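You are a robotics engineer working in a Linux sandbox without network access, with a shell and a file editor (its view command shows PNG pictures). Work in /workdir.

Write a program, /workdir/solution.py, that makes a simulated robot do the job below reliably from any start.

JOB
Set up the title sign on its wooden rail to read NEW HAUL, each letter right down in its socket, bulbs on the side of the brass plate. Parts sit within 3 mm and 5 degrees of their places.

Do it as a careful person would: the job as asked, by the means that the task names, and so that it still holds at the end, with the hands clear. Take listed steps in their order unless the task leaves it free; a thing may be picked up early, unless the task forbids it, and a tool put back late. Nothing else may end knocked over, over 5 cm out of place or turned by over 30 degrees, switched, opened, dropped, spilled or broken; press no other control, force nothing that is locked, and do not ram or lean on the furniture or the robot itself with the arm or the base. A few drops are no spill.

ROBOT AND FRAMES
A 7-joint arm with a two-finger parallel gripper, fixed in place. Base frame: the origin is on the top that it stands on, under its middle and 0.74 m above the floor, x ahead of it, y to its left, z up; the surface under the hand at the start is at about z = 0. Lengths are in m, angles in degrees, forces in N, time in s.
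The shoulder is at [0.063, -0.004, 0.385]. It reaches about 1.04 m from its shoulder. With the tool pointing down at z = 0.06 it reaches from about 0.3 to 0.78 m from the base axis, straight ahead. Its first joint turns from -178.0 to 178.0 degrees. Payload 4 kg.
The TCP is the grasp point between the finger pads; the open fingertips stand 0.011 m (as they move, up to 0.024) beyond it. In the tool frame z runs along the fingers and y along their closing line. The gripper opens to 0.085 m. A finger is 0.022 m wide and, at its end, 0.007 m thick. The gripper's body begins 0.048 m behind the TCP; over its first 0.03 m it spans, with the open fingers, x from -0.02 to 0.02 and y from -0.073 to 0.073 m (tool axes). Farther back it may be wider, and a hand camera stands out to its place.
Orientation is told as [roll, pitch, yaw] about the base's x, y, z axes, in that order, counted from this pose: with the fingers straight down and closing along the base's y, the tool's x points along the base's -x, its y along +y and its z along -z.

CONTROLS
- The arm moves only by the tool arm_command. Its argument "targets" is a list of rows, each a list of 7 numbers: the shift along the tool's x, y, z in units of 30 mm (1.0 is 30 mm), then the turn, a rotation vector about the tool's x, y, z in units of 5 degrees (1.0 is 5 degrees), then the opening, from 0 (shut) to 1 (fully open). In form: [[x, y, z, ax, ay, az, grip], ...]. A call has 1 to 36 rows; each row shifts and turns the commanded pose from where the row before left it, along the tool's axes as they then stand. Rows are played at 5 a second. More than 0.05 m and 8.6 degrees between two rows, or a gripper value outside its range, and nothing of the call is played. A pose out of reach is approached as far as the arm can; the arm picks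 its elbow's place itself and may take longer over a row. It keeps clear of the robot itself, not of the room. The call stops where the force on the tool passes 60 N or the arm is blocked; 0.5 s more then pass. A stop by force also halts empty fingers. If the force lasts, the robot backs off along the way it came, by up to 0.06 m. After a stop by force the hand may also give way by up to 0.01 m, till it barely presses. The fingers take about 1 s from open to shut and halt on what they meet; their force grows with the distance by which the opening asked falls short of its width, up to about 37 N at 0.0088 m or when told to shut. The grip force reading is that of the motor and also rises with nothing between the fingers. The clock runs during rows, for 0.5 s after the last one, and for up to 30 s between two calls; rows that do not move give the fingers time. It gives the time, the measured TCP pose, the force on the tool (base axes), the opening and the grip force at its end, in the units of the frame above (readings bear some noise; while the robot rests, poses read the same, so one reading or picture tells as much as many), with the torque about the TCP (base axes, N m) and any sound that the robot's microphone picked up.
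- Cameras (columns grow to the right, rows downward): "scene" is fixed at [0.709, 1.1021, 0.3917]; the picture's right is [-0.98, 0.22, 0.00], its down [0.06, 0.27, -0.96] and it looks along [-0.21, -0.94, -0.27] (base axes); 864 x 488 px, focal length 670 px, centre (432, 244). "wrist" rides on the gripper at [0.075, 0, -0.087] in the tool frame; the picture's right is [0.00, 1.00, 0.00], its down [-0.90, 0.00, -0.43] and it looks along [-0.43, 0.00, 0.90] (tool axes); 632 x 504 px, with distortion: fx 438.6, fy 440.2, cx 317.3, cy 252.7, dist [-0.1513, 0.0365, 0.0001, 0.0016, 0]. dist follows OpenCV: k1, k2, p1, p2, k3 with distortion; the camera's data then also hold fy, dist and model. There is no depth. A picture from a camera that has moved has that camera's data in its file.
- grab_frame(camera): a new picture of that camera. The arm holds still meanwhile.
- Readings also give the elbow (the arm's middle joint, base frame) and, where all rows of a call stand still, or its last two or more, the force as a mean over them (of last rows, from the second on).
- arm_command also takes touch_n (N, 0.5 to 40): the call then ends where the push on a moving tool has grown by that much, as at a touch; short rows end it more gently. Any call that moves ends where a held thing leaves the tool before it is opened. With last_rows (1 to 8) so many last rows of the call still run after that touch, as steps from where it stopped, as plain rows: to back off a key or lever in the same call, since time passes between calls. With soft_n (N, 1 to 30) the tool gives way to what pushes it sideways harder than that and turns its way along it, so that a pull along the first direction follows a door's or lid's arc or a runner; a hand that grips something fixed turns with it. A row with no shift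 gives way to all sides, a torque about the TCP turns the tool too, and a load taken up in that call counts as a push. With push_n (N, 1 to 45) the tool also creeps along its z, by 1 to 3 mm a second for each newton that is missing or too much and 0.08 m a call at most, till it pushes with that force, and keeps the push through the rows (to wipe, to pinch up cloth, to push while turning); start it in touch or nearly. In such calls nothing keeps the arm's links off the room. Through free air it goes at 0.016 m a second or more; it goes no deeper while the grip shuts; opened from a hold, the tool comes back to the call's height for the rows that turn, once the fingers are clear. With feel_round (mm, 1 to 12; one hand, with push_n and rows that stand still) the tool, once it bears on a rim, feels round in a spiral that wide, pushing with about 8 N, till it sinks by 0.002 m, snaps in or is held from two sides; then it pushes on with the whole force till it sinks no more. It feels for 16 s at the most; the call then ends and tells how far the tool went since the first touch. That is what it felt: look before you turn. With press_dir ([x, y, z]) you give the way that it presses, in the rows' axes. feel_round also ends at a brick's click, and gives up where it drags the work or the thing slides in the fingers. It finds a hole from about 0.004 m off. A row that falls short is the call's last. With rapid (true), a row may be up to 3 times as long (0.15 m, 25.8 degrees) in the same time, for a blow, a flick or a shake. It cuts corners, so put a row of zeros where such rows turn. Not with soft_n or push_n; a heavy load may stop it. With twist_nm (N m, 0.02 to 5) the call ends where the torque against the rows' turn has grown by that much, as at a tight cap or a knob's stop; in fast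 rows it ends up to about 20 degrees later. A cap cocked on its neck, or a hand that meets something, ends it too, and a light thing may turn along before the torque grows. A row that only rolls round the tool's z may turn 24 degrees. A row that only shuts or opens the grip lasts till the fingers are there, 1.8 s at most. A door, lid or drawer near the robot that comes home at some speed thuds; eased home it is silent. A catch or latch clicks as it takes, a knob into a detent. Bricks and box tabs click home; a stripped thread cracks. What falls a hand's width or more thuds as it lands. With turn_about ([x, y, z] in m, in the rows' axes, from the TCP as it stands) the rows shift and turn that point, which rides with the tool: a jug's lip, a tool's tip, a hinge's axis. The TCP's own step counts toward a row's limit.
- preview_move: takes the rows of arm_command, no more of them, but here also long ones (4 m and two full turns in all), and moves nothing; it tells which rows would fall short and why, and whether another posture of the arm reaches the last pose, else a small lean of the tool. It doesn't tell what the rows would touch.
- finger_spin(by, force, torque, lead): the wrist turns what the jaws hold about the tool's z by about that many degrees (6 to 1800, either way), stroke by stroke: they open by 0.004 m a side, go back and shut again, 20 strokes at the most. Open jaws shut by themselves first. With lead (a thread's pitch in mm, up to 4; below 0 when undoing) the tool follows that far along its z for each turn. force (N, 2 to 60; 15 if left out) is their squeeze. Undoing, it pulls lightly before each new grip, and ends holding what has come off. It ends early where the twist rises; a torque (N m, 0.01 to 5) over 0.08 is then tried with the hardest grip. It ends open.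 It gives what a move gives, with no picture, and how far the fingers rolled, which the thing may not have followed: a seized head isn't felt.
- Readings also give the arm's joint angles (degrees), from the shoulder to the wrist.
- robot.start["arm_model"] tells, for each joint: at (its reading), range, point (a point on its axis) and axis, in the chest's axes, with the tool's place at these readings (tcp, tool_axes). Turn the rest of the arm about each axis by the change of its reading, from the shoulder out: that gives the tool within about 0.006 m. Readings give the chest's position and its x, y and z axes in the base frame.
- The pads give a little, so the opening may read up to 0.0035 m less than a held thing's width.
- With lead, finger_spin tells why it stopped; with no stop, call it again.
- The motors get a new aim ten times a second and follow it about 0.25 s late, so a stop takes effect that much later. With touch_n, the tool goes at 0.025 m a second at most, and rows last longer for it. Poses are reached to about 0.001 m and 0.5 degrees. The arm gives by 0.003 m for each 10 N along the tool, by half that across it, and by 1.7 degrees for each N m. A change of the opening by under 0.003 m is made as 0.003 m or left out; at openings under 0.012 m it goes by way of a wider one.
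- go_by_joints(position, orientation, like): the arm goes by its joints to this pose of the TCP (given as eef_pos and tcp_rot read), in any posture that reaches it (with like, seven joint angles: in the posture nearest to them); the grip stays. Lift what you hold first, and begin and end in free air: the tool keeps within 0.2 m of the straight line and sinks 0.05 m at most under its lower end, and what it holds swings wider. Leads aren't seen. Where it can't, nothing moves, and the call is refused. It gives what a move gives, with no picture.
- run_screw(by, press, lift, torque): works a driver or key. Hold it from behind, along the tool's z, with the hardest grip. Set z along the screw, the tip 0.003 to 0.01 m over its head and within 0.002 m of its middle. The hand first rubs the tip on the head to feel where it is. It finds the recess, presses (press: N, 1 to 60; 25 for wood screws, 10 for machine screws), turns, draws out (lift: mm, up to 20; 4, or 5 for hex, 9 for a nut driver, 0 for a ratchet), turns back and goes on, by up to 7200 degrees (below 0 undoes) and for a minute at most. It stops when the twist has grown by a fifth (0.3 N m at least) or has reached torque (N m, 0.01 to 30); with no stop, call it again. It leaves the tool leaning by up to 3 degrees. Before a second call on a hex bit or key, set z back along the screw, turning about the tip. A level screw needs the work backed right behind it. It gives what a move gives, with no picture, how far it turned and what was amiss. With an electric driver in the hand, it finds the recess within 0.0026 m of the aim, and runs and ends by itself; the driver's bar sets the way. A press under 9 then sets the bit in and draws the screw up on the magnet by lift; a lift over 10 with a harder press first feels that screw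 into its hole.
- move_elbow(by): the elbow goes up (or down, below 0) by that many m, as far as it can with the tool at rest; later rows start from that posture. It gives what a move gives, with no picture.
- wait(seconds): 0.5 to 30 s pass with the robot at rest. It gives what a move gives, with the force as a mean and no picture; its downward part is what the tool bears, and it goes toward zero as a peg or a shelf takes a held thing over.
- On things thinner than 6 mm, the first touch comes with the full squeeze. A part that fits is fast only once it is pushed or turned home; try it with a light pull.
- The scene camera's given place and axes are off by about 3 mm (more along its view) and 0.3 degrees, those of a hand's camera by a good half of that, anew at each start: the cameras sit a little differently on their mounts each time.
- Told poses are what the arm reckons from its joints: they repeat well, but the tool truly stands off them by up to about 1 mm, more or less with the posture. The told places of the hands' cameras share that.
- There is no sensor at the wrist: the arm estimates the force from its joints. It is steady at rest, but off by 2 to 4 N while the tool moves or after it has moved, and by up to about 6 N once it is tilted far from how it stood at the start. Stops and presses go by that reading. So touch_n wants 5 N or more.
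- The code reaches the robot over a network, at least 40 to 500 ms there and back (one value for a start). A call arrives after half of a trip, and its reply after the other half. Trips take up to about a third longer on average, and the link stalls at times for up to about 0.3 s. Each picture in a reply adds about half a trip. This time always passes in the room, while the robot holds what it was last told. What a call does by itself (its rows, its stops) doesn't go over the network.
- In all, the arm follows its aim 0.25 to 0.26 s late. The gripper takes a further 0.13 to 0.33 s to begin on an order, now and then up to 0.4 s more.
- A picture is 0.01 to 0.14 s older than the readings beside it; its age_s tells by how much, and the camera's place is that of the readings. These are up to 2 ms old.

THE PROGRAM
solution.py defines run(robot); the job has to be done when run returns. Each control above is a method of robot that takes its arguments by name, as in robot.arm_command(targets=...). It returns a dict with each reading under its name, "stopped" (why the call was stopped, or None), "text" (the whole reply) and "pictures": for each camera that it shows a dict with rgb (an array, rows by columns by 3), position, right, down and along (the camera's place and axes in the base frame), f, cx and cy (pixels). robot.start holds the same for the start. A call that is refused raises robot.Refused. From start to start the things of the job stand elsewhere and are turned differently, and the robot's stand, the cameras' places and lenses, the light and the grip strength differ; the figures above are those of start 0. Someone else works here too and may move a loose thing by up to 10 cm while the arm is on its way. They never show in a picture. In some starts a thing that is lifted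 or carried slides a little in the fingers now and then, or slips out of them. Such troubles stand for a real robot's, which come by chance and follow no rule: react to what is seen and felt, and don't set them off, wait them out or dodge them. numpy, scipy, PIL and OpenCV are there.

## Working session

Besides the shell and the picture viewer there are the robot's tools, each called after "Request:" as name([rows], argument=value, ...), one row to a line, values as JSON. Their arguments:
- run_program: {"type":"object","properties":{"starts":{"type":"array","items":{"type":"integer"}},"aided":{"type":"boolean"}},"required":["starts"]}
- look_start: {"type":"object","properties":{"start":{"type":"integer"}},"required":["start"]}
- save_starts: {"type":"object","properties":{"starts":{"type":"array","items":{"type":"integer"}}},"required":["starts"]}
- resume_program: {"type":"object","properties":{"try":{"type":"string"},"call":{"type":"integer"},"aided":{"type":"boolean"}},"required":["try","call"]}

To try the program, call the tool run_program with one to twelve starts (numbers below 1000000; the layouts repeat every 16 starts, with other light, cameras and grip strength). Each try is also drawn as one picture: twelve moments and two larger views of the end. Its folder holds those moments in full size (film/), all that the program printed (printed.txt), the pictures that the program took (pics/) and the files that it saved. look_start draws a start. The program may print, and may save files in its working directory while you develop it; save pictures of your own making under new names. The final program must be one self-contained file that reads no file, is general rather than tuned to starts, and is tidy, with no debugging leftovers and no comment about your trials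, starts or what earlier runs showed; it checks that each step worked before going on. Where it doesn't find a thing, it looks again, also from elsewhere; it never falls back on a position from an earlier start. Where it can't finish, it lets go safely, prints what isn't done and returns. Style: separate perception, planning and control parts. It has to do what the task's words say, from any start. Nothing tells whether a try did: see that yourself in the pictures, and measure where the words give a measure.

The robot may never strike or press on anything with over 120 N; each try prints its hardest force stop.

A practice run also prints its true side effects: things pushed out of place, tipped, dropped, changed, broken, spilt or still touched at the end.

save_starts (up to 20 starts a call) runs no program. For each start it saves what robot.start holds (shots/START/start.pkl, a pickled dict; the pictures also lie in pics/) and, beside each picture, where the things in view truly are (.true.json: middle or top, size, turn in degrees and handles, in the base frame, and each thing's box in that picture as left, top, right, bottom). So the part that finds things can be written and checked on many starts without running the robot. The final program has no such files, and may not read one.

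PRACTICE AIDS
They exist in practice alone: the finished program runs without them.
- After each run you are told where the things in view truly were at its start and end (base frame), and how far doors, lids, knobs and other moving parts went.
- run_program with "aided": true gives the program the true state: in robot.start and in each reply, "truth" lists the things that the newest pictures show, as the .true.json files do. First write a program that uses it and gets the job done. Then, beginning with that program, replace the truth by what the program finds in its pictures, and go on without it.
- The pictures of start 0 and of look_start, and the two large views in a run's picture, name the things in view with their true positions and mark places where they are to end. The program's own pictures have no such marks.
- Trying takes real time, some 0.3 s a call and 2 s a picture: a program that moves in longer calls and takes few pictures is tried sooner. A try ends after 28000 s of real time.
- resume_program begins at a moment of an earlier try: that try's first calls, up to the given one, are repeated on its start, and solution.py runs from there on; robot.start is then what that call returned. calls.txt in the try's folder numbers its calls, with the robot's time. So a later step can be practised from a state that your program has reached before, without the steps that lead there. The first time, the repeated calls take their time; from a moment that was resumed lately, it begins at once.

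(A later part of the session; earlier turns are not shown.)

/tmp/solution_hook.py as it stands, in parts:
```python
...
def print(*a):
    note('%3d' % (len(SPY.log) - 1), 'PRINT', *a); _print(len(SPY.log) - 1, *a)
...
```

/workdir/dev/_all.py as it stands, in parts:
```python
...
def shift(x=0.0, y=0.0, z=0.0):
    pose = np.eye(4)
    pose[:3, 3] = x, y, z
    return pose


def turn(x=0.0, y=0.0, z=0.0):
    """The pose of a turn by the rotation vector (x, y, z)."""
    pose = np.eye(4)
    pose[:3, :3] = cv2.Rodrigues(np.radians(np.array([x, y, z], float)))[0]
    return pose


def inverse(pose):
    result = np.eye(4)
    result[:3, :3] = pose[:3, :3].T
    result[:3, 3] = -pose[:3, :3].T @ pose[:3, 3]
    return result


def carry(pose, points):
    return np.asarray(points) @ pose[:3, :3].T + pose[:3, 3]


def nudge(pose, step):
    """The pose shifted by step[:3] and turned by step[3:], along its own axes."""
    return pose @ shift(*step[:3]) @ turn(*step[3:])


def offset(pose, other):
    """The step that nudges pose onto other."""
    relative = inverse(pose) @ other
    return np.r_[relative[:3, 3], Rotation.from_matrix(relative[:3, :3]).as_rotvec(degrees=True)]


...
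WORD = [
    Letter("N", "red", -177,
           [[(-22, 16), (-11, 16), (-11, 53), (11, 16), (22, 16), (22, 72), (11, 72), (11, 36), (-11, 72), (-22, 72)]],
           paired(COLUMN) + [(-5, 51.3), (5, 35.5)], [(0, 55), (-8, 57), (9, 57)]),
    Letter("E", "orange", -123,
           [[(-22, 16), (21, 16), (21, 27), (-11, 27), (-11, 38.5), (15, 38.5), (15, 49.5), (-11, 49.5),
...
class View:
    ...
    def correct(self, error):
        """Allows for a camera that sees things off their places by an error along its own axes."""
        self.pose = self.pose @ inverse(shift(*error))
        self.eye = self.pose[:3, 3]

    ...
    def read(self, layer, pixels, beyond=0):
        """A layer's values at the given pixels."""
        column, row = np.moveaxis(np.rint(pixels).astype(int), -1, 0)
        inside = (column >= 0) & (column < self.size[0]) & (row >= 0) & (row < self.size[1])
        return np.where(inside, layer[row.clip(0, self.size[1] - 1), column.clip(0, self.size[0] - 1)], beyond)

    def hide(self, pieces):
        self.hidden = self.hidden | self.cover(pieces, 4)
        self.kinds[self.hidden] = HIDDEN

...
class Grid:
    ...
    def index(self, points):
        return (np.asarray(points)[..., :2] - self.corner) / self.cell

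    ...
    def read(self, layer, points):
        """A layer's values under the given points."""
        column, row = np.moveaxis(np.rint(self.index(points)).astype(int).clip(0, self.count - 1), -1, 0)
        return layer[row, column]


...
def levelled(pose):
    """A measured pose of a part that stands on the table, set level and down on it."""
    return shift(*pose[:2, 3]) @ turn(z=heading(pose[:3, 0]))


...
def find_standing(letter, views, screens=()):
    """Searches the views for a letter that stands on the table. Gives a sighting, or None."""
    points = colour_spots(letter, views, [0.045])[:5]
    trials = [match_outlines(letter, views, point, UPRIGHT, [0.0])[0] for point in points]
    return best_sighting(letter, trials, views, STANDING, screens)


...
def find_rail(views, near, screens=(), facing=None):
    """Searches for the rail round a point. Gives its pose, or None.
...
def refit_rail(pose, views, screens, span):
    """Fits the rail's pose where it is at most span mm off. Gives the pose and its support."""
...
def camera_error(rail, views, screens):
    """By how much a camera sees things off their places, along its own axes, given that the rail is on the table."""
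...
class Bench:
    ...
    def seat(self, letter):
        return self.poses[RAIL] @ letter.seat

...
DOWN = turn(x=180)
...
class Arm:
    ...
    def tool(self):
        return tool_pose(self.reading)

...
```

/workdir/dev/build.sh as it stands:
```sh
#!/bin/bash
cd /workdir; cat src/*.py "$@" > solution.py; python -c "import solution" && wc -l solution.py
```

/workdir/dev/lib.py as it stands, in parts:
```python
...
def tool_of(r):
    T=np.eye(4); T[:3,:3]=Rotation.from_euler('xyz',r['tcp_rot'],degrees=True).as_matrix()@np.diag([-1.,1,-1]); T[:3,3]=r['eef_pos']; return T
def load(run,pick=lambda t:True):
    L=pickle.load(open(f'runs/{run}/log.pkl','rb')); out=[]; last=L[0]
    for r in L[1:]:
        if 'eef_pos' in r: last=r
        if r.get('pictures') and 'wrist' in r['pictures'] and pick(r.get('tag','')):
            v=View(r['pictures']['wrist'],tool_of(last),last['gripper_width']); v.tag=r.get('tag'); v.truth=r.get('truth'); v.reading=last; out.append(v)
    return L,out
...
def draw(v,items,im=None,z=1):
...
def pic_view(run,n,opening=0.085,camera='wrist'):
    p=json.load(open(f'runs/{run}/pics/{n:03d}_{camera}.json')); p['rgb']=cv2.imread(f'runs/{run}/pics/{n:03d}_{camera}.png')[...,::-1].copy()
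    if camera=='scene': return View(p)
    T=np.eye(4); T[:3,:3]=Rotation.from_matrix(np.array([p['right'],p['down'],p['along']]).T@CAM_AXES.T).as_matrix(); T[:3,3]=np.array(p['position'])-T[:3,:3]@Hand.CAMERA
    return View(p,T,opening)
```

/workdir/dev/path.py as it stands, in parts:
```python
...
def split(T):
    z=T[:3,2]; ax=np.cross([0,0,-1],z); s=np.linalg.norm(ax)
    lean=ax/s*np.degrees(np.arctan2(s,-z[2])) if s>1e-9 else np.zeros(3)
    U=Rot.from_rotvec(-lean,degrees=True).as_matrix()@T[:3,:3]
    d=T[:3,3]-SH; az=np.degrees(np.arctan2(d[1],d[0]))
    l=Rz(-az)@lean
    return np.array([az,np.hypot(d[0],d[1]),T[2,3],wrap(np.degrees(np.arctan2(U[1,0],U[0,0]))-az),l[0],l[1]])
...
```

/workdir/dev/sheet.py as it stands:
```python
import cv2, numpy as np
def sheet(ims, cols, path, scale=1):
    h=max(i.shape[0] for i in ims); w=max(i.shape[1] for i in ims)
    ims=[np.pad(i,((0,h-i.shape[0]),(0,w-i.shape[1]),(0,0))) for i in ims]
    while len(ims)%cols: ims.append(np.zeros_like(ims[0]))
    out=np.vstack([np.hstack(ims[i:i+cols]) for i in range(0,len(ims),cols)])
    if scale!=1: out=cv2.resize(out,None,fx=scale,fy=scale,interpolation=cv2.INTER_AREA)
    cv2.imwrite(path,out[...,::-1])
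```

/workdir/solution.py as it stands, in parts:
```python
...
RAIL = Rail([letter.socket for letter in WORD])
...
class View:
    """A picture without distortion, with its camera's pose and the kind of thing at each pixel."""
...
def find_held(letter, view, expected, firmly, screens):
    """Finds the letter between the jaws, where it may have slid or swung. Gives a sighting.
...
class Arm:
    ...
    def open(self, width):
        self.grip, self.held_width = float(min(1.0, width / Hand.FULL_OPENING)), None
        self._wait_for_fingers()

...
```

```bash
cd /workdir && cat dev/calls.py | head -30; cd dev && python calls.py 038_start89 335 412 2>&1 | cut -c1-200 | tail -85
```

```text
from lib import *
L=pickle.load(open(f'runs/{sys.argv[1]}/log.pkl','rb')); a,b=int(sys.argv[2]),int(sys.argv[3])
for i,r in enumerate(L):
    if a<=i<=b and i:
        if 'eef_pos' in r:
            if r['call']!='wait': print(i,r['tag'],len(r['args'].get('targets',[])),r['clock'],(np.array(r['eef_pos'])*1e3).round(1).tolist(),r['tcp_rot'],r['wrist_force'],r['gripper_width'],'j7',r['joint angles'][-1],(r['stopped'] or '')[:70])
        else: print(i,r['tag'],'PICTURE')
Traceback (most recent call last):
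  File "/workdir/dev/calls.py", line 2, in <module>
    L=pickle.load(open(f'runs/{sys.argv[1]}/log.pkl','rb')); a,b=int(sys.argv[2]),int(sys.argv[3])
                  ~~~~^^^^^^^^^^^^^^^^^^^^^^^^^^^^^^^^^^^^
FileNotFoundError: [Errno 2] No such file or directory: 'runs/038_start89/log.pkl'
```

```bash
cd /workdir && tail -62 runs/038_start89/calls.txt | cut -c1-170; ls runs/038_start89/pics | tail -26; sed -n '/^def plan_entry/,/^def [a-z_]*(/p' solution.py; sed -n '/^def is_down/,/^def [a-z_]*(/p' solution.py; cat dev/pics.py
```

```text
351 689.8 s arm_command
352 691.3 s arm_command
353 692.4 s wait
354 692.4 s grab_frame
355 694.3 s arm_command
356 695.5 s arm_command
357 696.8 s arm_command
358 697.8 s arm_command
359 698.8 s wait
360 698.9 s grab_frame
361 701.5 s arm_command
362 702.5 s wait
363 702.6 s grab_frame
364 704.0 s arm_command
365 706.0 s arm_command
366 710.2 s arm_command
367 711.6 s arm_command
368 712.7 s wait
369 712.8 s grab_frame
370 714.5 s arm_command
371 715.6 s arm_command
372 717.0 s arm_command
373 717.9 s arm_command
374 719.0 s wait
375 719.0 s grab_frame
376 721.4 s arm_command
377 722.5 s wait
378 722.5 s grab_frame
379 723.8 s arm_command
380 725.9 s arm_command
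381 730.2 s arm_command
382 731.8 s arm_command
383 732.9 s wait
384 732.9 s grab_frame
385 734.6 s arm_command
386 735.9 s arm_command
387 737.3 s arm_command
388 738.2 s arm_command
389 739.3 s wait
390 739.3 s grab_frame
391 741.8 s arm_command
392 742.8 s wait
393 742.9 s grab_frame
394 744.1 s arm_command
395 746.0 s arm_command
396 750.8 s arm_command
397 752.5 s arm_command
398 753.6 s wait
399 753.6 s grab_frame
400 755.6 s arm_command
401 757.7 s arm_command
402 764.8 s arm_command
403 768.2 s arm_command
404 769.2 s wait
405 769.3 s grab_frame
406 771.2 s arm_command
407 772.2 s wait
408 772.3 s grab_frame
409 774.2 s arm_command
410 775.2 s wait
411 775.3 s grab_frame
412 780.1 s arm_command
397_wrist.json
397_wrist.png
404_wrist.json
404_wrist.png
407_wrist.json
407_wrist.png
413_wrist.json
413_wrist.png
419_wrist.json
419_wrist.png
422_wrist.json
422_wrist.png
429_wrist.json
429_wrist.png
435_wrist.json
435_wrist.png
438_wrist.json
438_wrist.png
444_wrist.json
444_wrist.png
450_wrist.json
450_wrist.png
454_wrist.json
454_wrist.png
457_wrist.json
457_wrist.png
def plan_entry(bench, letter, hold, attempt):
    """The entry by the corner that suits the arm best; each new attempt allows for more error."""
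    allowance = 0.7 * attempt * MM
    entries = [Entry(end, side, 2 * MM + allowance, 0.6 * MM + allowance) for end in (1, -1) for side in (-1, 1)]
    tools = np.array([bench.seat(letter) @ entry.inside @ hold for entry in entries])
    floors = np.minimum(strain(tools), 9) + (0, 0.1, 0.6, 0.7)
    shape = hand_shape(letter.THICKNESS)
    return entries[cheapest(floors, lambda index: min(crowding(bench, carry(tools[index], shape), letter), 20))[0]]


def plan_standoff(bench, tool, shape):
def is_down(seat, pose):
    """Whether a measured pose is that of a letter down in its socket: on the rim it would be higher or tilted."""
    step = offset(seat, pose)
    return np.hypot(*step[:2]) < 9 * MM and -9 * MM < step[2] < 5 * MM and np.linalg.norm(step[3:]) < 4.5


def levelled(pose):
import sys,cv2,numpy as np
run=sys.argv[1]; ims=[]
for n in sys.argv[2:]:
    im=cv2.imread(f'/workdir/runs/{run}/pics/{int(n):03d}_wrist.png'); im=cv2.resize(im,(474,378))
    cv2.putText(im,n,(5,22),0,0.8,(0,255,255),2); ims.append(im)
while len(ims)%3: ims.append(np.zeros_like(ims[0]))
cv2.imwrite('/workdir/v/sheet.png',np.vstack([np.hstack(ims[i:i+3]) for i in range(0,len(ims),3)]))
```

```bash
cd /workdir && ls runs/038_start89/pics | grep png | tail -22 | tr '\n' ' '; python dev/pics.py 038_start89 397 407 413 422 429 438 444 450 454; sed -n '/^class Entry/,/^def plan_entry/p' solution.py; sed -n '/^def find_held/,/^def [a-z_]*(/p' solution.py; cat dev/hook.py; cat dev/lib.py | head -60
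```

```text
352_wrist.png 355_wrist.png 361_wrist.png 368_wrist.png 371_wrist.png 378_wrist.png 383_wrist.png 388_wrist.png 391_wrist.png 397_wrist.png 404_wrist.png 407_wrist.png 413_wrist.png 419_wrist.png 422_wrist.png 429_wrist.png 435_wrist.png 438_wrist.png 444_wrist.png 450_wrist.png 454_wrist.png 457_wrist.png class Entry:
    """A way into a socket that forgives a millimetre or two, as letter poses counted from the seat.

    The letter is tilted so that one corner of its foot goes in first, well inside the walls. That
    corner is slid into the socket's corner, and the letter is set upright there.
    """
    ROLL, PITCH, DEPTH = 10.0, 5.0, 3.2 * MM

    def __init__(self, end, side, inset, overshoot):
        signs = np.array([end, side])
        corner = signs * (Letter.FOOT_LENGTH, Letter.FOOT_WIDTH) / 2
        walls = np.array([RAIL.SOCKET_LENGTH, RAIL.SOCKET_WIDTH]) / 2
        angles = np.array([self.PITCH, self.ROLL])

        def corner_at(gap, depth, tilt):
            gaps = gap + self.DEPTH * np.tan(np.radians(angles * tilt))
            return (shift(*signs * (walls - gaps), RAIL.SOCKET_DEPTH - depth) @ turn(x=-side * self.ROLL * tilt)
                    @ turn(y=end * self.PITCH * tilt) @ shift(*-corner))

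        self.low, self.inside = corner_at(inset, -10 * MM, 1), corner_at(inset, self.DEPTH, 1)
        self.righting = [corner_at(-overshoot, self.DEPTH, tilt) for tilt in (1, 1, 0.75, 0.5, 0.25, 0)]
        self.centred = shift(z=RAIL.SOCKET_DEPTH - self.DEPTH - MM)


def plan_entry(bench, letter, hold, attempt):
def find_held(letter, view, expected, firmly, screens):
    """Finds the letter between the jaws, where it may have slid or swung. Gives a sighting.

    firmly says that the expected pose has been measured in the hand before; since then the letter
    can only have moved in the plane of the pads.
    """
    def best_of(poses):
        spread = HELD * (1, 0.1, 1, 0.1, 1, 0.1) if firmly else HELD
        return max((confirm_letter(letter, pose, [view], spread, screens, True) for pose in poses),
                   key=lambda sighting: sighting.merit)

    in_hand = inverse(view.tool) @ expected
    unmoved = confirm_letter(letter, expected, [view], HELD * (0.06 if firmly else 0.3), screens, True)
    centred = view.tool @ shift(y=(inverse(view.tool) @ unmoved.pose - in_hand)[1, 3])
    slid = best_of(rank_by_edges(letter, expected, [view], centred @ SLIDES @ in_hand, screens, True)[:5])
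    if max(slid.support, unmoved.support) < 0.7:
        slid = best_of([slid.pose, *match_swings(letter, view, in_hand)])
    return slid if slid.merit > unmoved.merit + 0.03 else unmoved


# ======================================================================================
# Perception: the rail and everything else on the table
# ======================================================================================

def find_rail(views, near, screens=(), facing=None):


# ---- development hook: logs every call ----
import pickle, time, traceback, sys
class Spy:
    def __init__(self, robot):
        self.r = robot; self.start = robot.start; self.Refused = robot.Refused; self.log = [robot.start]
    def __getattr__(self, name):
        f = getattr(self.r, name)
        def call(**k):
            r = f(**k)
            fr = sys._getframe(1); names = []
            while fr:
                if fr.f_code.co_name in ('pick', 'park', 'insert', 'survey', 'search', 'inspect', 'aim', 'let_go', 'go', 'move', 'rise', 'open', 'shut'): names.append(fr.f_code.co_name)
                fr = fr.f_back
            r['tag'] = '/'.join(names[::-1]); r['call'] = name; r['args'] = k
            self.log.append(r); return r
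        return call
NOTES = []
def note(*a): NOTES.append(' '.join(str(x) for x in a))
def _wrap(name, show):
    f = globals()[name]
    def g(*a, **k):
        r = f(*a, **k)
        note('%3d' % (len(SPY.log) - 1), name, show(r, *a)); return r
    globals()[name] = g
_U = np.array([1e3, 1e3, 1e3, 1, 1, 1])
def _f(v): return '[' + ' '.join('%.1f' % x for x in v) + ']'
def _s(s): return 'None' if s is None else 'ov %.2f sup %.2f shown %.1f bulbs %.0f lead %.0f at %s' % (s.overlap, s.support, s.shown, s.bulbs, s.lead, _f(offset(np.eye(4), s.pose) * _U))
for _n in ('find_standing', 'find_fallen', 'find_at_socket'): _wrap(_n, lambda r, l, *a: l.name + ' ' + _s(r))
_wrap('track_letter', lambda r, l, p, *a: l.name + ' ' + _s(r) + ' moved ' + _f(offset(p, r.pose) * _U))
_wrap('find_held', lambda r, l, v, p, *a: l.name + ' ov %.2f sup %.2f' % (r.overlap, r.support) + ' moved ' + _f(offset(p, r.pose) * _U))
_wrap('refit_rail', lambda r, p, *a: 'sup %.2f moved ' % r[1] + _f(offset(p, r[0]) * _U))
_wrap('plan_transfer', lambda t, b, l, *a: l.name + (' NONE' if t.grasp is None else ' seat %s cost %.1f hold %s roll %.0f open %.0f' % (t.seating, t.cost, _f(offset(DOWN, t.grasp.hold) * _U), apart(t.grasp.hold, t.grasp.approach)[1], t.grasp.opening * 1e3)))
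_print = print
def print(*a):
    note('%3d' % (len(SPY.log) - 1), 'PRINT', *a); _print(len(SPY.log) - 1, *a)
_run = run
def run(robot):
    global SPY
    SPY = Spy(robot)
    try:
        _run(SPY)
    except Exception:
        _print(traceback.format_exc())
    _print('calls', len(SPY.log), 'clock', [r['clock'] for r in SPY.log if 'clock' in r][-1], 'cpu %.0f' % time.process_time())
    open('notes.txt', 'w').write('\n'.join(NOTES) + '\n')
    pickle.dump(SPY.log, open('log.pkl', 'wb'))
_wrap('is_down', lambda r, s, p: ('yes ' if r else 'NO ') + _f(offset(s, p) * _U))
_wrap('best_transfer', lambda t, b, l, goals, *a: l.name + ' goals %d cost %.2f' % (len(goals), t.cost))
_wrap('plan_put', lambda r, b, l, *a: l.name + (' None' if r is None else ' seat' if r[1] else ' stand' if is_upright(r[0]) else ' lay'))
import sys,pickle,json,glob,time,os
sys.path.insert(0,'dev')
from sheet import sheet
_src=''.join(open(f).read() for f in sorted(glob.glob('/workdir/src/*.py')))
open('/workdir/dev/_all.py','w').write(_src)
from _all import *
np.set_printoptions(precision=3,suppress=True,linewidth=200)
def tool_of(r):
    T=np.eye(4); T[:3,:3]=Rotation.from_euler('xyz',r['tcp_rot'],degrees=True).as_matrix()@np.diag([-1.,1,-1]); T[:3,3]=r['eef_pos']; return T
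def load(run,pick=lambda t:True):
    L=pickle.load(open(f'runs/{run}/log.pkl','rb')); out=[]; last=L[0]
    for r in L[1:]:
        if 'eef_pos' in r: last=r
        if r.get('pictures') and 'wrist' in r['pictures'] and pick(r.get('tag','')):
            v=View(r['pictures']['wrist'],tool_of(last),last['gripper_width']); v.tag=r.get('tag'); v.truth=r.get('truth'); v.reading=last; out.append(v)
    return L,out
PAL=np.array([(0,0,0),(200,200,200),(50,50,50),(90,50,40),(150,130,90),(255,0,0),(255,128,0),(255,255,0),(0,200,0),(0,200,200),(0,60,255),(160,0,255),(255,130,200)],np.uint8)
def u8(v,g=0.7): return (255*(v.image/255)**g).astype(np.uint8)
LET={l.colour:l for l in WORD}
def true_poses(truth):
    o={}
    for t in truth:
        n=t['name'].split()[0]
        if 'sign letter' in t['name']: o[n]=shift(t['centre'][0],t['centre'][1],t['centre'][2]-0.036)@turn(z=t['yaw'])
        if t['name']=='sign rail': o['rail']=shift(*t['centre'][:2])@turn(z=t['yaw'])
    return o
def draw(v,items,im=None,z=1):
    im=cv2.resize(u8(v),None,fx=z,fy=z,interpolation=cv2.INTER_CUBIC) if im is None else im
    for part,pose in items:
        e=part.edges; s=np.linspace(0,1,40 if part is not RAIL else 150)[:,None,None]; X=(e[:,0]+(e[:,1]-e[:,0])*s).reshape(-1,3)
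        X=X[in_sight(v,part,pose,X)]; uv=np.rint((v.project(carry(pose,X))+.5)*z-.5).astype(int)
        ok=(uv>=0).all(1)&(uv[:,0]<im.shape[1])&(uv[:,1]<im.shape[0]); im[uv[ok,1],uv[ok,0]]=(255,255,255)
        if part is not RAIL:
            for b in (v.project(carry(pose,part.bulbs[in_sight(v,part,pose,part.bulbs)]))+.5)*z-.5: cv2.circle(im,np.int32(b+.5),1,(255,0,255),-1)
    return im
CAM_AXES=np.array([[0,1,0],[-0.9026,0,-0.4305],[-0.4305,0,0.9026]]).T
def pic_view(run,n,opening=0.085,camera='wrist'):
    p=json.load(open(f'runs/{run}/pics/{n:03d}_{camera}.json')); p['rgb']=cv2.imread(f'runs/{run}/pics/{n:03d}_{camera}.png')[...,::-1].copy()
    if camera=='scene': return View(p)
    T=np.eye(4); T[:3,:3]=Rotation.from_matrix(np.array([p['right'],p['down'],p['along']]).T@CAM_AXES.T).as_matrix(); T[:3,3]=np.array(p['position'])-T[:3,:3]@Hand.CAMERA
    return View(p,T,opening)
```

View /workdir/v/sheet.png

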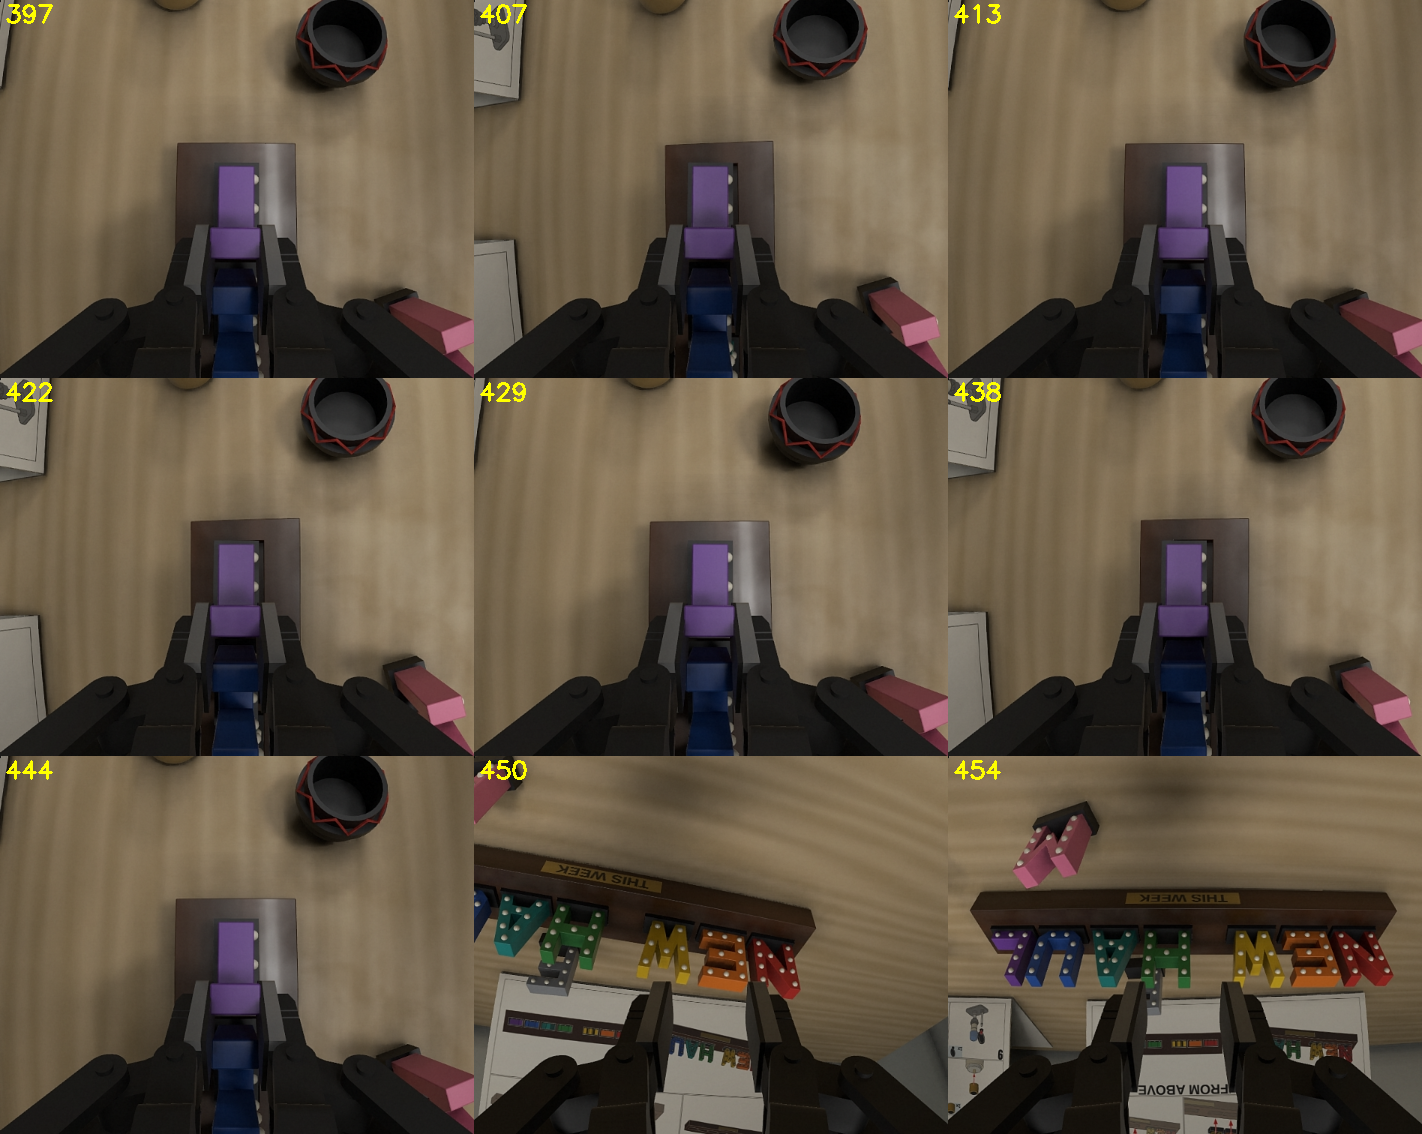

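```bash
cd /workdir && cat > dev/l89.py <<'EOF'
from lib import *
run='038_start89'
rail=shift(.596,.182)@turn(z=-136.4)
L=WORD[-1]
U=np.array([1e3,1e3,1e3,1,1,1])
for n in (383,388,391,397,404,407,413,419,422,429,435,438,444):
    v=pic_view(run,n,0.017)
    print(n, (offset(rail@L.seat@turn(y=180), v.tool)*U).round(1), (carry(inverse(rail@L.seat), v.tool[:3,3])*1e3).round(1))
EOF
python dev/l89.py
```

```text
383 [ -20.5  -12.6 -118.    19.9  -14.8 -176.9] [ 20.5 -12.6 118. ]
388 [  -7.4  -11.  -120.2   40.6  -15.1 -172. ] [  7.4 -11.  120.2]
391 [  25.   -11.  -105.4   40.6  -15.1 -172. ] [-25.  -11.  105.4]
397 [ 31.    0.9 -85.5 -49.4  -0.1 172.8] [-31.    0.9  85.5]
404 [  -6.1  -10.4 -120.3   40.7  -15.  -172.1] [  6.1 -10.4 120.3]
407 [  26.7  -10.  -106.4   40.8  -14.8 -171.6] [-26.7 -10.  106.4]
413 [ 30.5   1.5 -84.1 -49.8  -0.2 172.9] [-30.5   1.5  84.1]
419 [  -5.3  -10.3 -118.9   40.8  -14.7 -172.2] [  5.3 -10.3 118.9]
422 [  27.    -9.8 -105.3   40.8  -14.7 -172.2] [-27.   -9.8 105.3]
429 [  30.5    1.2  -83.4   49.7    0.3 -172.8] [-30.5   1.2  83.4]
435 [  -5.1   -8.3 -119.8   40.5  -14.8 -172.3] [  5.1  -8.3 119.8]
438 [  28.2   -9.4 -106.5   41.3  -14.6 -172.9] [-28.2  -9.4 106.5]
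444 [  30.2    1.8  -82.4   49.3    0.8 -173.1] [-30.2   1.8  82.4]
```

```bash
cd /workdir && cp solution.py dev/solution_038.py && dev/build.sh dev/hook.py && cat runs/03[5-7]*/notes.txt | grep "is_down NO" | head -20; ls -d runs/036* | head -3
```

```text
2090 solution.py
  9 is_down NO [309.3 -206.5 -18.8 -0.0 0.1 136.5]
  9 is_down NO [69.2 -131.4 -19.0 -0.1 -0.0 -11.9]
  9 is_down NO [19.0 118.7 -18.7 -0.0 0.1 103.8]
  9 is_down NO [224.1 105.0 -19.1 0.1 -0.1 -146.8]
  9 is_down NO [-203.5 111.4 -19.0 0.2 0.1 45.2]
  9 is_down NO [-279.9 -221.2 -18.8 -0.0 -0.1 53.6]
  9 is_down NO [-162.1 -132.4 -19.1 -0.1 0.1 109.8]
 34 is_down NO [70.0 -130.8 -17.2 -0.2 0.1 -11.7]
 34 is_down NO [18.5 118.7 -17.8 0.2 0.2 104.3]
 34 is_down NO [223.2 105.4 -18.0 -0.1 0.0 -146.6]
 34 is_down NO [-203.7 110.8 -17.6 0.1 0.3 46.3]
 34 is_down NO [-279.7 -220.9 -17.3 0.2 0.1 53.1]
 34 is_down NO [-161.9 -131.7 -17.1 0.0 0.2 109.8]
 44 is_down NO [61.8 -140.2 -6.2 4.9 129.1 121.6]
 77 is_down NO [188.6 -294.7 -4.8 37.8 -108.8 -102.2]
202 is_down NO [223.9 105.2 -18.8 -0.0 0.0 -147.4]
228 is_down NO [0.7 -0.7 11.8 0.2 -0.1 -0.1]
326 is_down NO [-160.8 -131.8 -17.7 0.0 -0.0 111.5]
336 is_down NO [-160.2 -131.0 -18.7 0.2 0.0 111.6]
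  9 is_down NO [273.0 -236.3 -18.9 0.0 -0.0 -155.1]
runs/036_start76
runs/036_start77
runs/036_start78
```

Request:
run_program(starts=[89], aided=false)

```text
start 89: the program ran to its end; ended at 492 s after 234 calls; force stops 0; side effects: none; picture: runs/039_start89/film.png
truly, at the start (base frame, m): sign rail middle [0.596, 0.182, 0.015], turned -136.0 degrees; red sign letter middle [0.359, 0.182, 0.036], turned 134.0 degrees; orange sign letter middle [0.454, 0.338, 0.036], turned 84.0 degrees; yellow sign letter middle [0.687, 0.14, 0.036], turned 114.0 degrees; green sign letter middle [0.441, -0.059, 0.036], turned 2.0 degrees; teal sign letter middle [0.803, 0.229, 0.036], turned 66.0 degrees; blue sign letter middle [0.618, 0.354, 0.036], turned 171.0 degrees; purple sign letter middle [0.561, 0.334, 0.036], turned -49.0 degrees; light switch rocker middle [0.591, -0.379, 0.403], turned to 7.0 degrees (shut -7.0, open 7.0); microphone body middle [0.378, -0.088, 0.046], turned -135.0 degrees; microphone leaflet middle [0.444, -0.346, 0.133], turned -135.0 degrees; shock mount middle [0.346, 0.035, 0.022], turned -135.0 degrees; grey sign letter middle [0.622, 0.085, 0.036], turned -130.0 degrees; microphone base middle [0.257, -0.158, 0.016], turned -135.0 degrees; microphone stem middle [0.265, -0.004, 0.023], turned -135.0 degrees; pop filter post middle [0.184, -0.269, 0.071], turned -135.0 degrees
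truly, at the end (base frame, m): sign rail middle [0.595, 0.182, 0.015], turned -136.0 degrees; red sign letter middle [0.723, 0.305, 0.054], turned -136.0 degrees; orange sign letter middle [0.685, 0.267, 0.054], turned -136.0 degrees; yellow sign letter middle [0.646, 0.23, 0.054], turned -136.0 degrees; green sign letter middle [0.584, 0.171, 0.054], turned -137.0 degrees; teal sign letter middle [0.546, 0.134, 0.054], turned -136.0 degrees; blue sign letter middle [0.506, 0.097, 0.054], turned -136.0 degrees; purple sign letter middle [0.468, 0.06, 0.054], turned -136.0 degrees; pink sign letter middle [0.449, 0.194, 0.036], turned -120.0 degrees; grey sign letter middle [0.622, 0.085, 0.036], turned -130.0 degrees; shock mount middle [0.346, 0.035, 0.022], turned -135.0 degrees; microphone stem middle [0.265, -0.004, 0.023], turned -135.0 degrees; microphone body middle [0.378, -0.088, 0.046], turned -135.0 degrees; microphone capsule middle [0.194, -0.046, 0.009], turned -135.0 degrees
truly, parts that move: light switch rocker turns from -7 (shut) to 7 (open) degrees: 7 at the start, 7 to 7 on the way, 7 at the end
234 The sign reads NEW HAUL.
calls 235 clock 491.5 cpu 87
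```

```bash
cd /workdir && dev/build.sh && cmp solution.py dev/solution_038.py && grep -h -E "is_down (yes|NO)" runs/03[5-79]*/notes.txt | awk '{gsub(/[\[\]]/,""); if ($4*$4+$5*$5<225) print}' > v/down.txt; wc -l v/down.txt; grep NO v/down.txt; python - <<'EOF'
import numpy as np
a=np.array([[float(x) for x in l.split()[3:]] for l in open('/workdir/v/down.txt') if 'yes' in l])
print(np.percentile(a,[0,1,5,50,95,99,100],axis=0).round(1))
EOF
tail -32 runs/039_start89/notes.txt | head -20
cat > dev/l89.py <<'EOF'
from lib import *
log=pickle.load(open('runs/039_start89/log.pkl','rb'))
s=log[0]; p=s['pictures']['wrist']; T0=tool_of(s)
def cam(p):
    C=shift(*p['position']); C[:3,:3]=Rotation.from_matrix(np.array([p['right'],p['down'],p['along']]).T).as_matrix(); return C
mount=inverse(T0)@cam(p); print(mount[:3,3])
first=View(p,T0,s['gripper_width'])
def view(n,opening=0.017):
    p=json.load(open(f'runs/038_start89/pics/{n:03d}_wrist.json')); p['rgb']=cv2.imread(f'runs/038_start89/pics/{n:03d}_wrist.png')[...,::-1].copy()
    return View(p,cam(p)@inverse(mount),opening,like=first)
rail=shift(.596,.182)@turn(z=-136.4)
L=WORD[-1]; U=np.array([1e3,1e3,1e3,1,1,1])
screens=[(RAIL,rail)]+[(l,rail@l.seat) for l in WORD[:-1]]
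v=view(444); hold=inverse(rail@L.seat)@v.tool
s=find_held(L,v,v.tool@inverse(hold),False,screens); print('444',(offset(rail@L.seat,s.pose)*U).round(1),s.support,s.overlap)
hold0=hold
ims=[]
for n in (383,388,391,397,404,407,413,419,422,429,435,438,444):
    v=view(n); out=[]
    for firm in (False,True):
        s=find_held(L,v,v.tool@inverse(hold0),firm,screens)
        out.append(((offset(v.tool@inverse(hold0),s.pose)*U).round(1).tolist(),round(s.support,2),s.good))
    print(n,(carry(inverse(rail@L.seat), v.tool[:3,3])*1e3).round(1),*out)
EOF
python dev/l89.py
```

```text
2039 solution.py
283 v/down.txt
228 is_down NO 0.7 -0.7 11.8 0.2 -0.1 -0.1
192 is_down NO 0.9 0.2 11.2 -0.4 0.8 -0.3
 34 is_down NO 0.3 0.4 1.2 -0.1 -4.9 0.1
[[-2.  -1.1 -3.  -0.4 -3.2 -2.4]
 [-1.5 -0.4 -2.1 -0.3 -2.5 -1.7]
 [-1.1 -0.2 -1.3 -0.2 -0.6 -1.2]
 [-0.2  0.6 -0.3  0.1 -0.1  0. ]
 [ 0.7  2.6  0.8  0.4  0.3  0.4]
 [ 1.6  3.2  1.2  0.7  0.6  0.7]
 [ 2.7  3.6  1.8  0.9  1.1  0.9]]
185 find_held U ov 1.00 sup 0.92 moved [0.1 0.0 0.2 -0.0 0.1 0.0]
185 refit_rail sup 0.73 moved [0.3 0.6 -0.2 0.2 -0.0 -0.4]
191 find_held U ov 1.00 sup 0.99 moved [-0.2 -0.1 0.0 -0.0 0.2 -0.0]
191 is_down yes [-0.1 0.1 -0.2 -0.1 -0.1 -0.1]
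193 best_transfer L goals 1 cost 0.30
193 plan_transfer L seat True cost 0.3 hold [-12.0 0.0 -55.0 -0.0 5.0 0.0] roll 0 open 40
198 track_letter L ov 1.00 sup 0.94 shown 0.6 bulbs 0 lead 0 at [560.5 333.9 -0.4 0.1 -0.1 -49.1] moved [-1.5 -1.2 -0.4 0.1 -0.1 -0.3]
201 track_letter L ov 1.00 sup 0.95 shown 0.6 bulbs 0 lead 0 at [560.7 333.5 -0.4 0.1 -0.2 -49.1] moved [0.4 -0.1 -0.4 0.2 -0.2 0.0]
207 find_held L ov 0.90 sup 0.94 moved [0.0 -1.2 -0.4 -0.1 -0.9 -0.0]
207 plan_put L seat
211 find_held L ov 1.00 sup 0.87 moved [-0.7 0.1 -0.0 0.0 0.5 0.0]
211 refit_rail sup 0.93 moved [-0.3 0.4 -0.8 0.0 -0.0 0.1]
214 find_held L ov 1.00 sup 0.90 moved [0.1 -0.0 0.0 -0.0 -0.0 -0.0]
214 refit_rail sup 0.82 moved [-0.0 -0.2 -0.9 0.0 -0.2 -0.0]
220 find_held L ov 1.00 sup 0.76 moved [0.3 -0.1 0.5 -0.0 -0.5 -0.0]
220 is_down yes [0.0 0.3 -0.2 -0.0 -0.5 -0.1]
233 refit_rail sup 0.95 moved [-0.4 0.7 -0.0 -0.1 0.0 0.2]
233 find_at_socket N ov 0.97 sup 0.97 shown 2.4 bulbs 19 lead 24 at [727.0 303.8 16.9 0.3 -0.2 -136.3]
233 is_down yes [-0.9 2.1 -1.1 0.3 0.2 0.0]
233 find_at_socket E ov 0.97 sup 0.94 shown 2.8 bulbs 18 lead 24 at [688.6 266.1 16.9 0.5 -0.9 -136.1]
[ 0.075 -0.    -0.087]
444 [-10.    1.6  17.6  -0.1  14.6  -0.4] 0.603448275862069 0.9617933106665614
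383 [ 20.9 -13.  117.9] ([-1.2, -0.5, -0.6, 0.2, -1.1, -0.2], np.float64(0.72), np.True_) ([-1.3, -0.5, 0.0, -0.0, -1.0, -0.0], np.float64(0.71), np.True_)
388 [  7.8 -11.5 120.2] ([-1.2, 2.2, -0.8, 0.3, -1.0, -0.1], np.float64(0.86), np.True_) ([-2.0, 2.0, 2.2, 0.0, -0.2, 0.0], np.float64(0.86), np.True_)
391 [-24.6 -11.4 105.4] ([-2.0, -0.7, 2.1, -0.2, -0.3, -0.2], np.float64(0.76), np.True_) ([-2.2, -0.6, 3.0, -0.0, 0.0, -0.0], np.float64(0.75), np.True_)
397 [-30.6   0.5  85.6] ([-1.2, -0.4, -0.5, 0.2, -1.0, -0.2], np.float64(0.72), np.True_) ([-1.3, -0.4, -0.4, -0.0, -1.0, -0.0], np.float64(0.72), np.True_)
404 [  6.5 -10.9 120.3] ([-1.2, -0.5, -0.8, 0.1, -1.0, -0.1], np.float64(0.71), np.True_) ([-4.7, 2.1, 2.5, 0.0, 2.1, -0.1], np.float64(0.73), np.True_)
407 [-26.3 -10.5 106.4] ([-1.3, -0.6, -0.4, 0.0, -1.0, -0.1], np.float64(0.75), np.True_) ([-1.2, -0.5, -0.7, -0.0, -1.1, -0.0], np.float64(0.77), np.True_)
413 [-30.1   1.   84.3] ([-10.0, 1.8, 17.5, 0.2, 14.5, -0.4], np.float64(0.62), np.True_) ([-10.0, 1.9, 17.4, 0.0, 14.6, -0.2], np.float64(0.53), np.False_)
419 [  5.7 -10.7 118.9] ([-54.1, 2.4, 32.4, -0.0, 79.5, -0.5], np.float64(0.85), np.True_) ([-54.2, 2.7, 32.5, 0.1, 79.7, -0.6], np.float64(0.82), np.True_)
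422 [-26.6 -10.3 105.3] ([-1.5, -0.5, 0.3, -0.1, -0.7, -0.1], np.float64(0.75), np.True_) ([-1.5, -0.5, 0.1, -0.0, -0.8, -0.0], np.float64(0.77), np.True_)
429 [-30.1   0.8  83.6] ([-0.8, -0.2, -2.1, 0.2, -1.3, -0.2], np.float64(0.73), np.True_) ([-0.9, -0.3, -1.8, -0.0, -1.2, -0.0], np.float64(0.72), np.True_)
435 [  5.5  -8.8 119.8] ([-1.3, -0.4, -0.2, 0.1, -0.9, -0.1], np.float64(0.71), np.True_) ([-1.7, 2.1, 1.3, 0.0, -0.6, 0.0], np.float64(0.82), np.True_)
438 [-27.8  -9.9 106.5] ([-1.3, -0.4, -0.4, 0.0, -0.9, 0.0], np.float64(0.71), np.True_) ([-1.3, -0.4, -0.5, -0.0, -0.9, -0.0], np.float64(0.71), np.True_)
444 [-29.8   1.4  82.6] ([-10.0, 1.6, 17.6, -0.1, 14.6, -0.4], np.float64(0.6), np.True_) ([-40.2, 2.4, -17.6, 0.1, 67.1, -0.5], np.float64(0.88), np.True_)
```

```bash
cd /workdir && cat >> dev/l89.py <<'EOF'
rows=[]
for n in (397,413,444):
    v=view(n); base=v.tool@inverse(hold0); row=[]
    for pose in (None,nudge(base,np.array([-1.2e-3,-.4e-3,-.5e-3,0,-1,0])),nudge(base,np.array([-10e-3,1.8e-3,17.5e-3,0,14.6,-.4]))):
        im=draw(v,[] if pose is None else [(L,pose)],z=2)[380:860,560:880].copy()
        cv2.putText(im,str(n),(5,22),0,0.8,(255,255,0),2); row.append(im)
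    rows.append(np.hstack(row))
cv2.imwrite('v/sheet.png',np.vstack(rows[:2])[...,::-1])
EOF
python dev/l89.py >/dev/null
```

```text
(no output)
```

View /workdir/v/sheet.png

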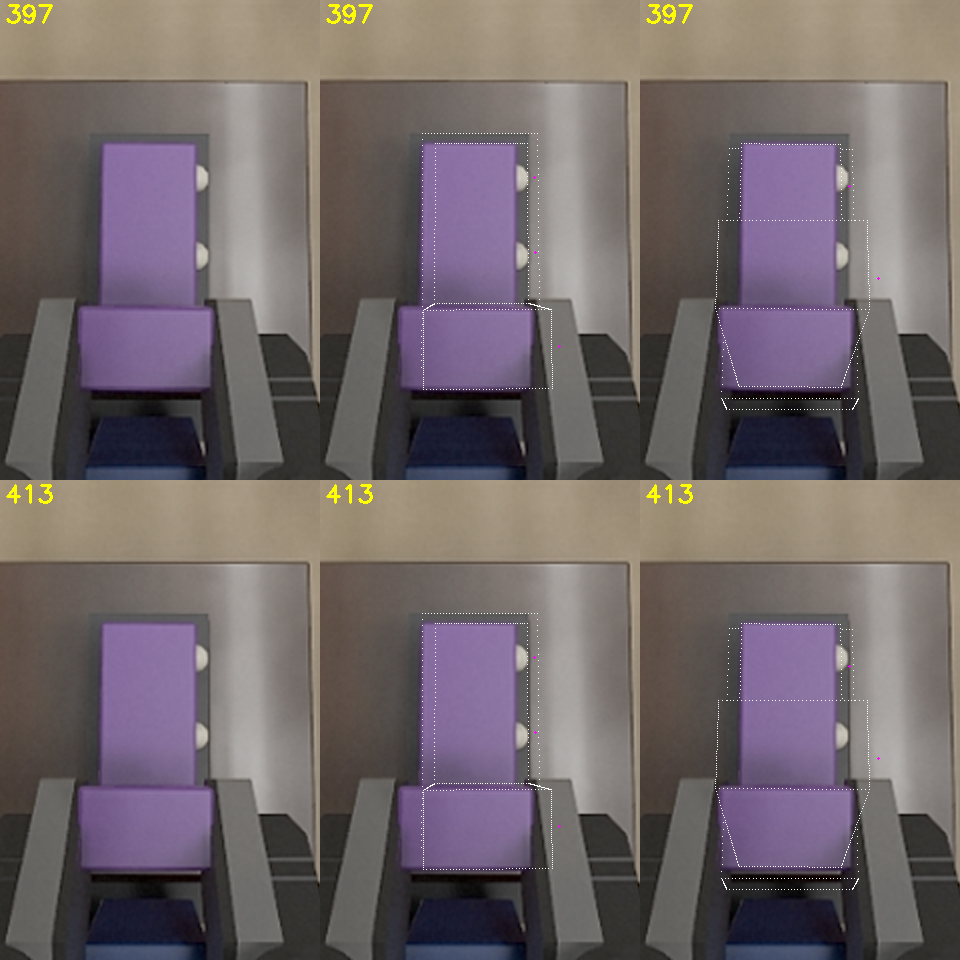

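```bash
cd /workdir && python - <<'EOF'
s=open('dev/l89.py').read()
s=s[:s.index("v=view(444)")]
s+='''
last=log[0]; sv=[]
for r in log[1:12]:
    if 'eef_pos' in r: last=r
    if r.get('pictures') and 'survey' in r.get('tag',''): sv.append(View(r['pictures']['wrist'],tool_of(last),last['gripper_width'],like=first))
st=[(l,x.pose) for l in WORD for x in [find_standing(l,sv)] if x]
r0=find_rail(sv,rail[:3,3],st,None); err=camera_error(r0,sv,st); print('camera error',err*1e3)
def cview(n):
    v=view(n); v.correct(err); return v
v=cview(444); hold=inverse(rail@L.seat)@v.tool; hold[1,3]=0
measured=False
for group in ((383,),(388,391,397),(404,407,413),(419,422,429),(435,438,444)):
    for i,n in enumerate(group):
        v=cview(n)
        screens=[(RAIL,rail)]+[(l,rail@l.seat) for l in WORD[:-1]]
        s=find_held(L,v,v.tool@inverse(hold),measured,screens)
        if s.good: hold,measured=inverse(s.pose)@v.tool,True
        v.hide(carry(v.tool@inverse(hold),L.pieces))
        if len(group)>1 and i<2:
            r,sup=refit_rail(rail,[v],screens[1:],6); seat=r@L.seat; rail=levelled(r)
        print(n,'hold',(offset(DOWN,hold)*U).round(1),'sup %.2f'%s.support,s.good, (offset(seat,s.pose)*U).round(1) if i==2 else '')
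    if len(group)>1: measured=False
'''
open('dev/l89b.py','w').write(s)
EOF
python dev/l89b.py
```

```text
[ 0.075 -0.    -0.087]
camera error [-2.308  1.715  1.251]
383 hold [-29.1  -2.  -77.9  -0.8  31.7  -0.2] sup 0.91 True 
388 hold [-29.2  -2.  -77.9  -0.8  31.8  -0.2] sup 0.89 True 
391 hold [-29.2  -2.  -78.   -0.8  31.8  -0.2] sup 0.86 True 
397 hold [-29.3  -2.  -78.   -0.8  31.8  -0.2] sup 0.83 True [-0.4 -0.   7.3  0.7 -0.1  0.2]
404 hold [-29.3  -2.  -78.3  -0.9  31.8  -0.3] sup 0.88 True 
407 hold [-29.2  -2.  -78.3  -0.9  31.8  -0.3] sup 0.88 True 
413 hold [-29.5  -2.  -78.4  -0.9  31.9  -0.3] sup 0.85 True [ 0.7  0.5  5.8  0.7 -0.2  0.1]
419 hold [-29.2  -2.  -78.8  -0.9  31.6  -0.3] sup 0.92 True 
422 hold [-29.1  -2.  -78.8  -0.9  31.7  -0.3] sup 0.89 True 
429 hold [-29.4  -2.  -78.9  -0.9  31.7  -0.3] sup 0.79 True [ 0.8  0.1  4.4  0.8 -0.4 -0.3]
435 hold [-29.1  -2.  -79.2  -0.9  31.5  -0.3] sup 0.90 True 
438 hold [-28.   -1.9 -76.3  -1.   31.1  -0.3] sup 0.90 True 
444 hold [-28.6  -2.  -76.5  -0.9  31.4  -0.3] sup 0.82 True [ 0.4  0.4  6.2  0.5 -0.3 -0.2]
```

```bash
cd /workdir && cmp solution.py runs/038_start89/solution.py && echo "clean final file in place"
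```

```text
clean final file in place
```

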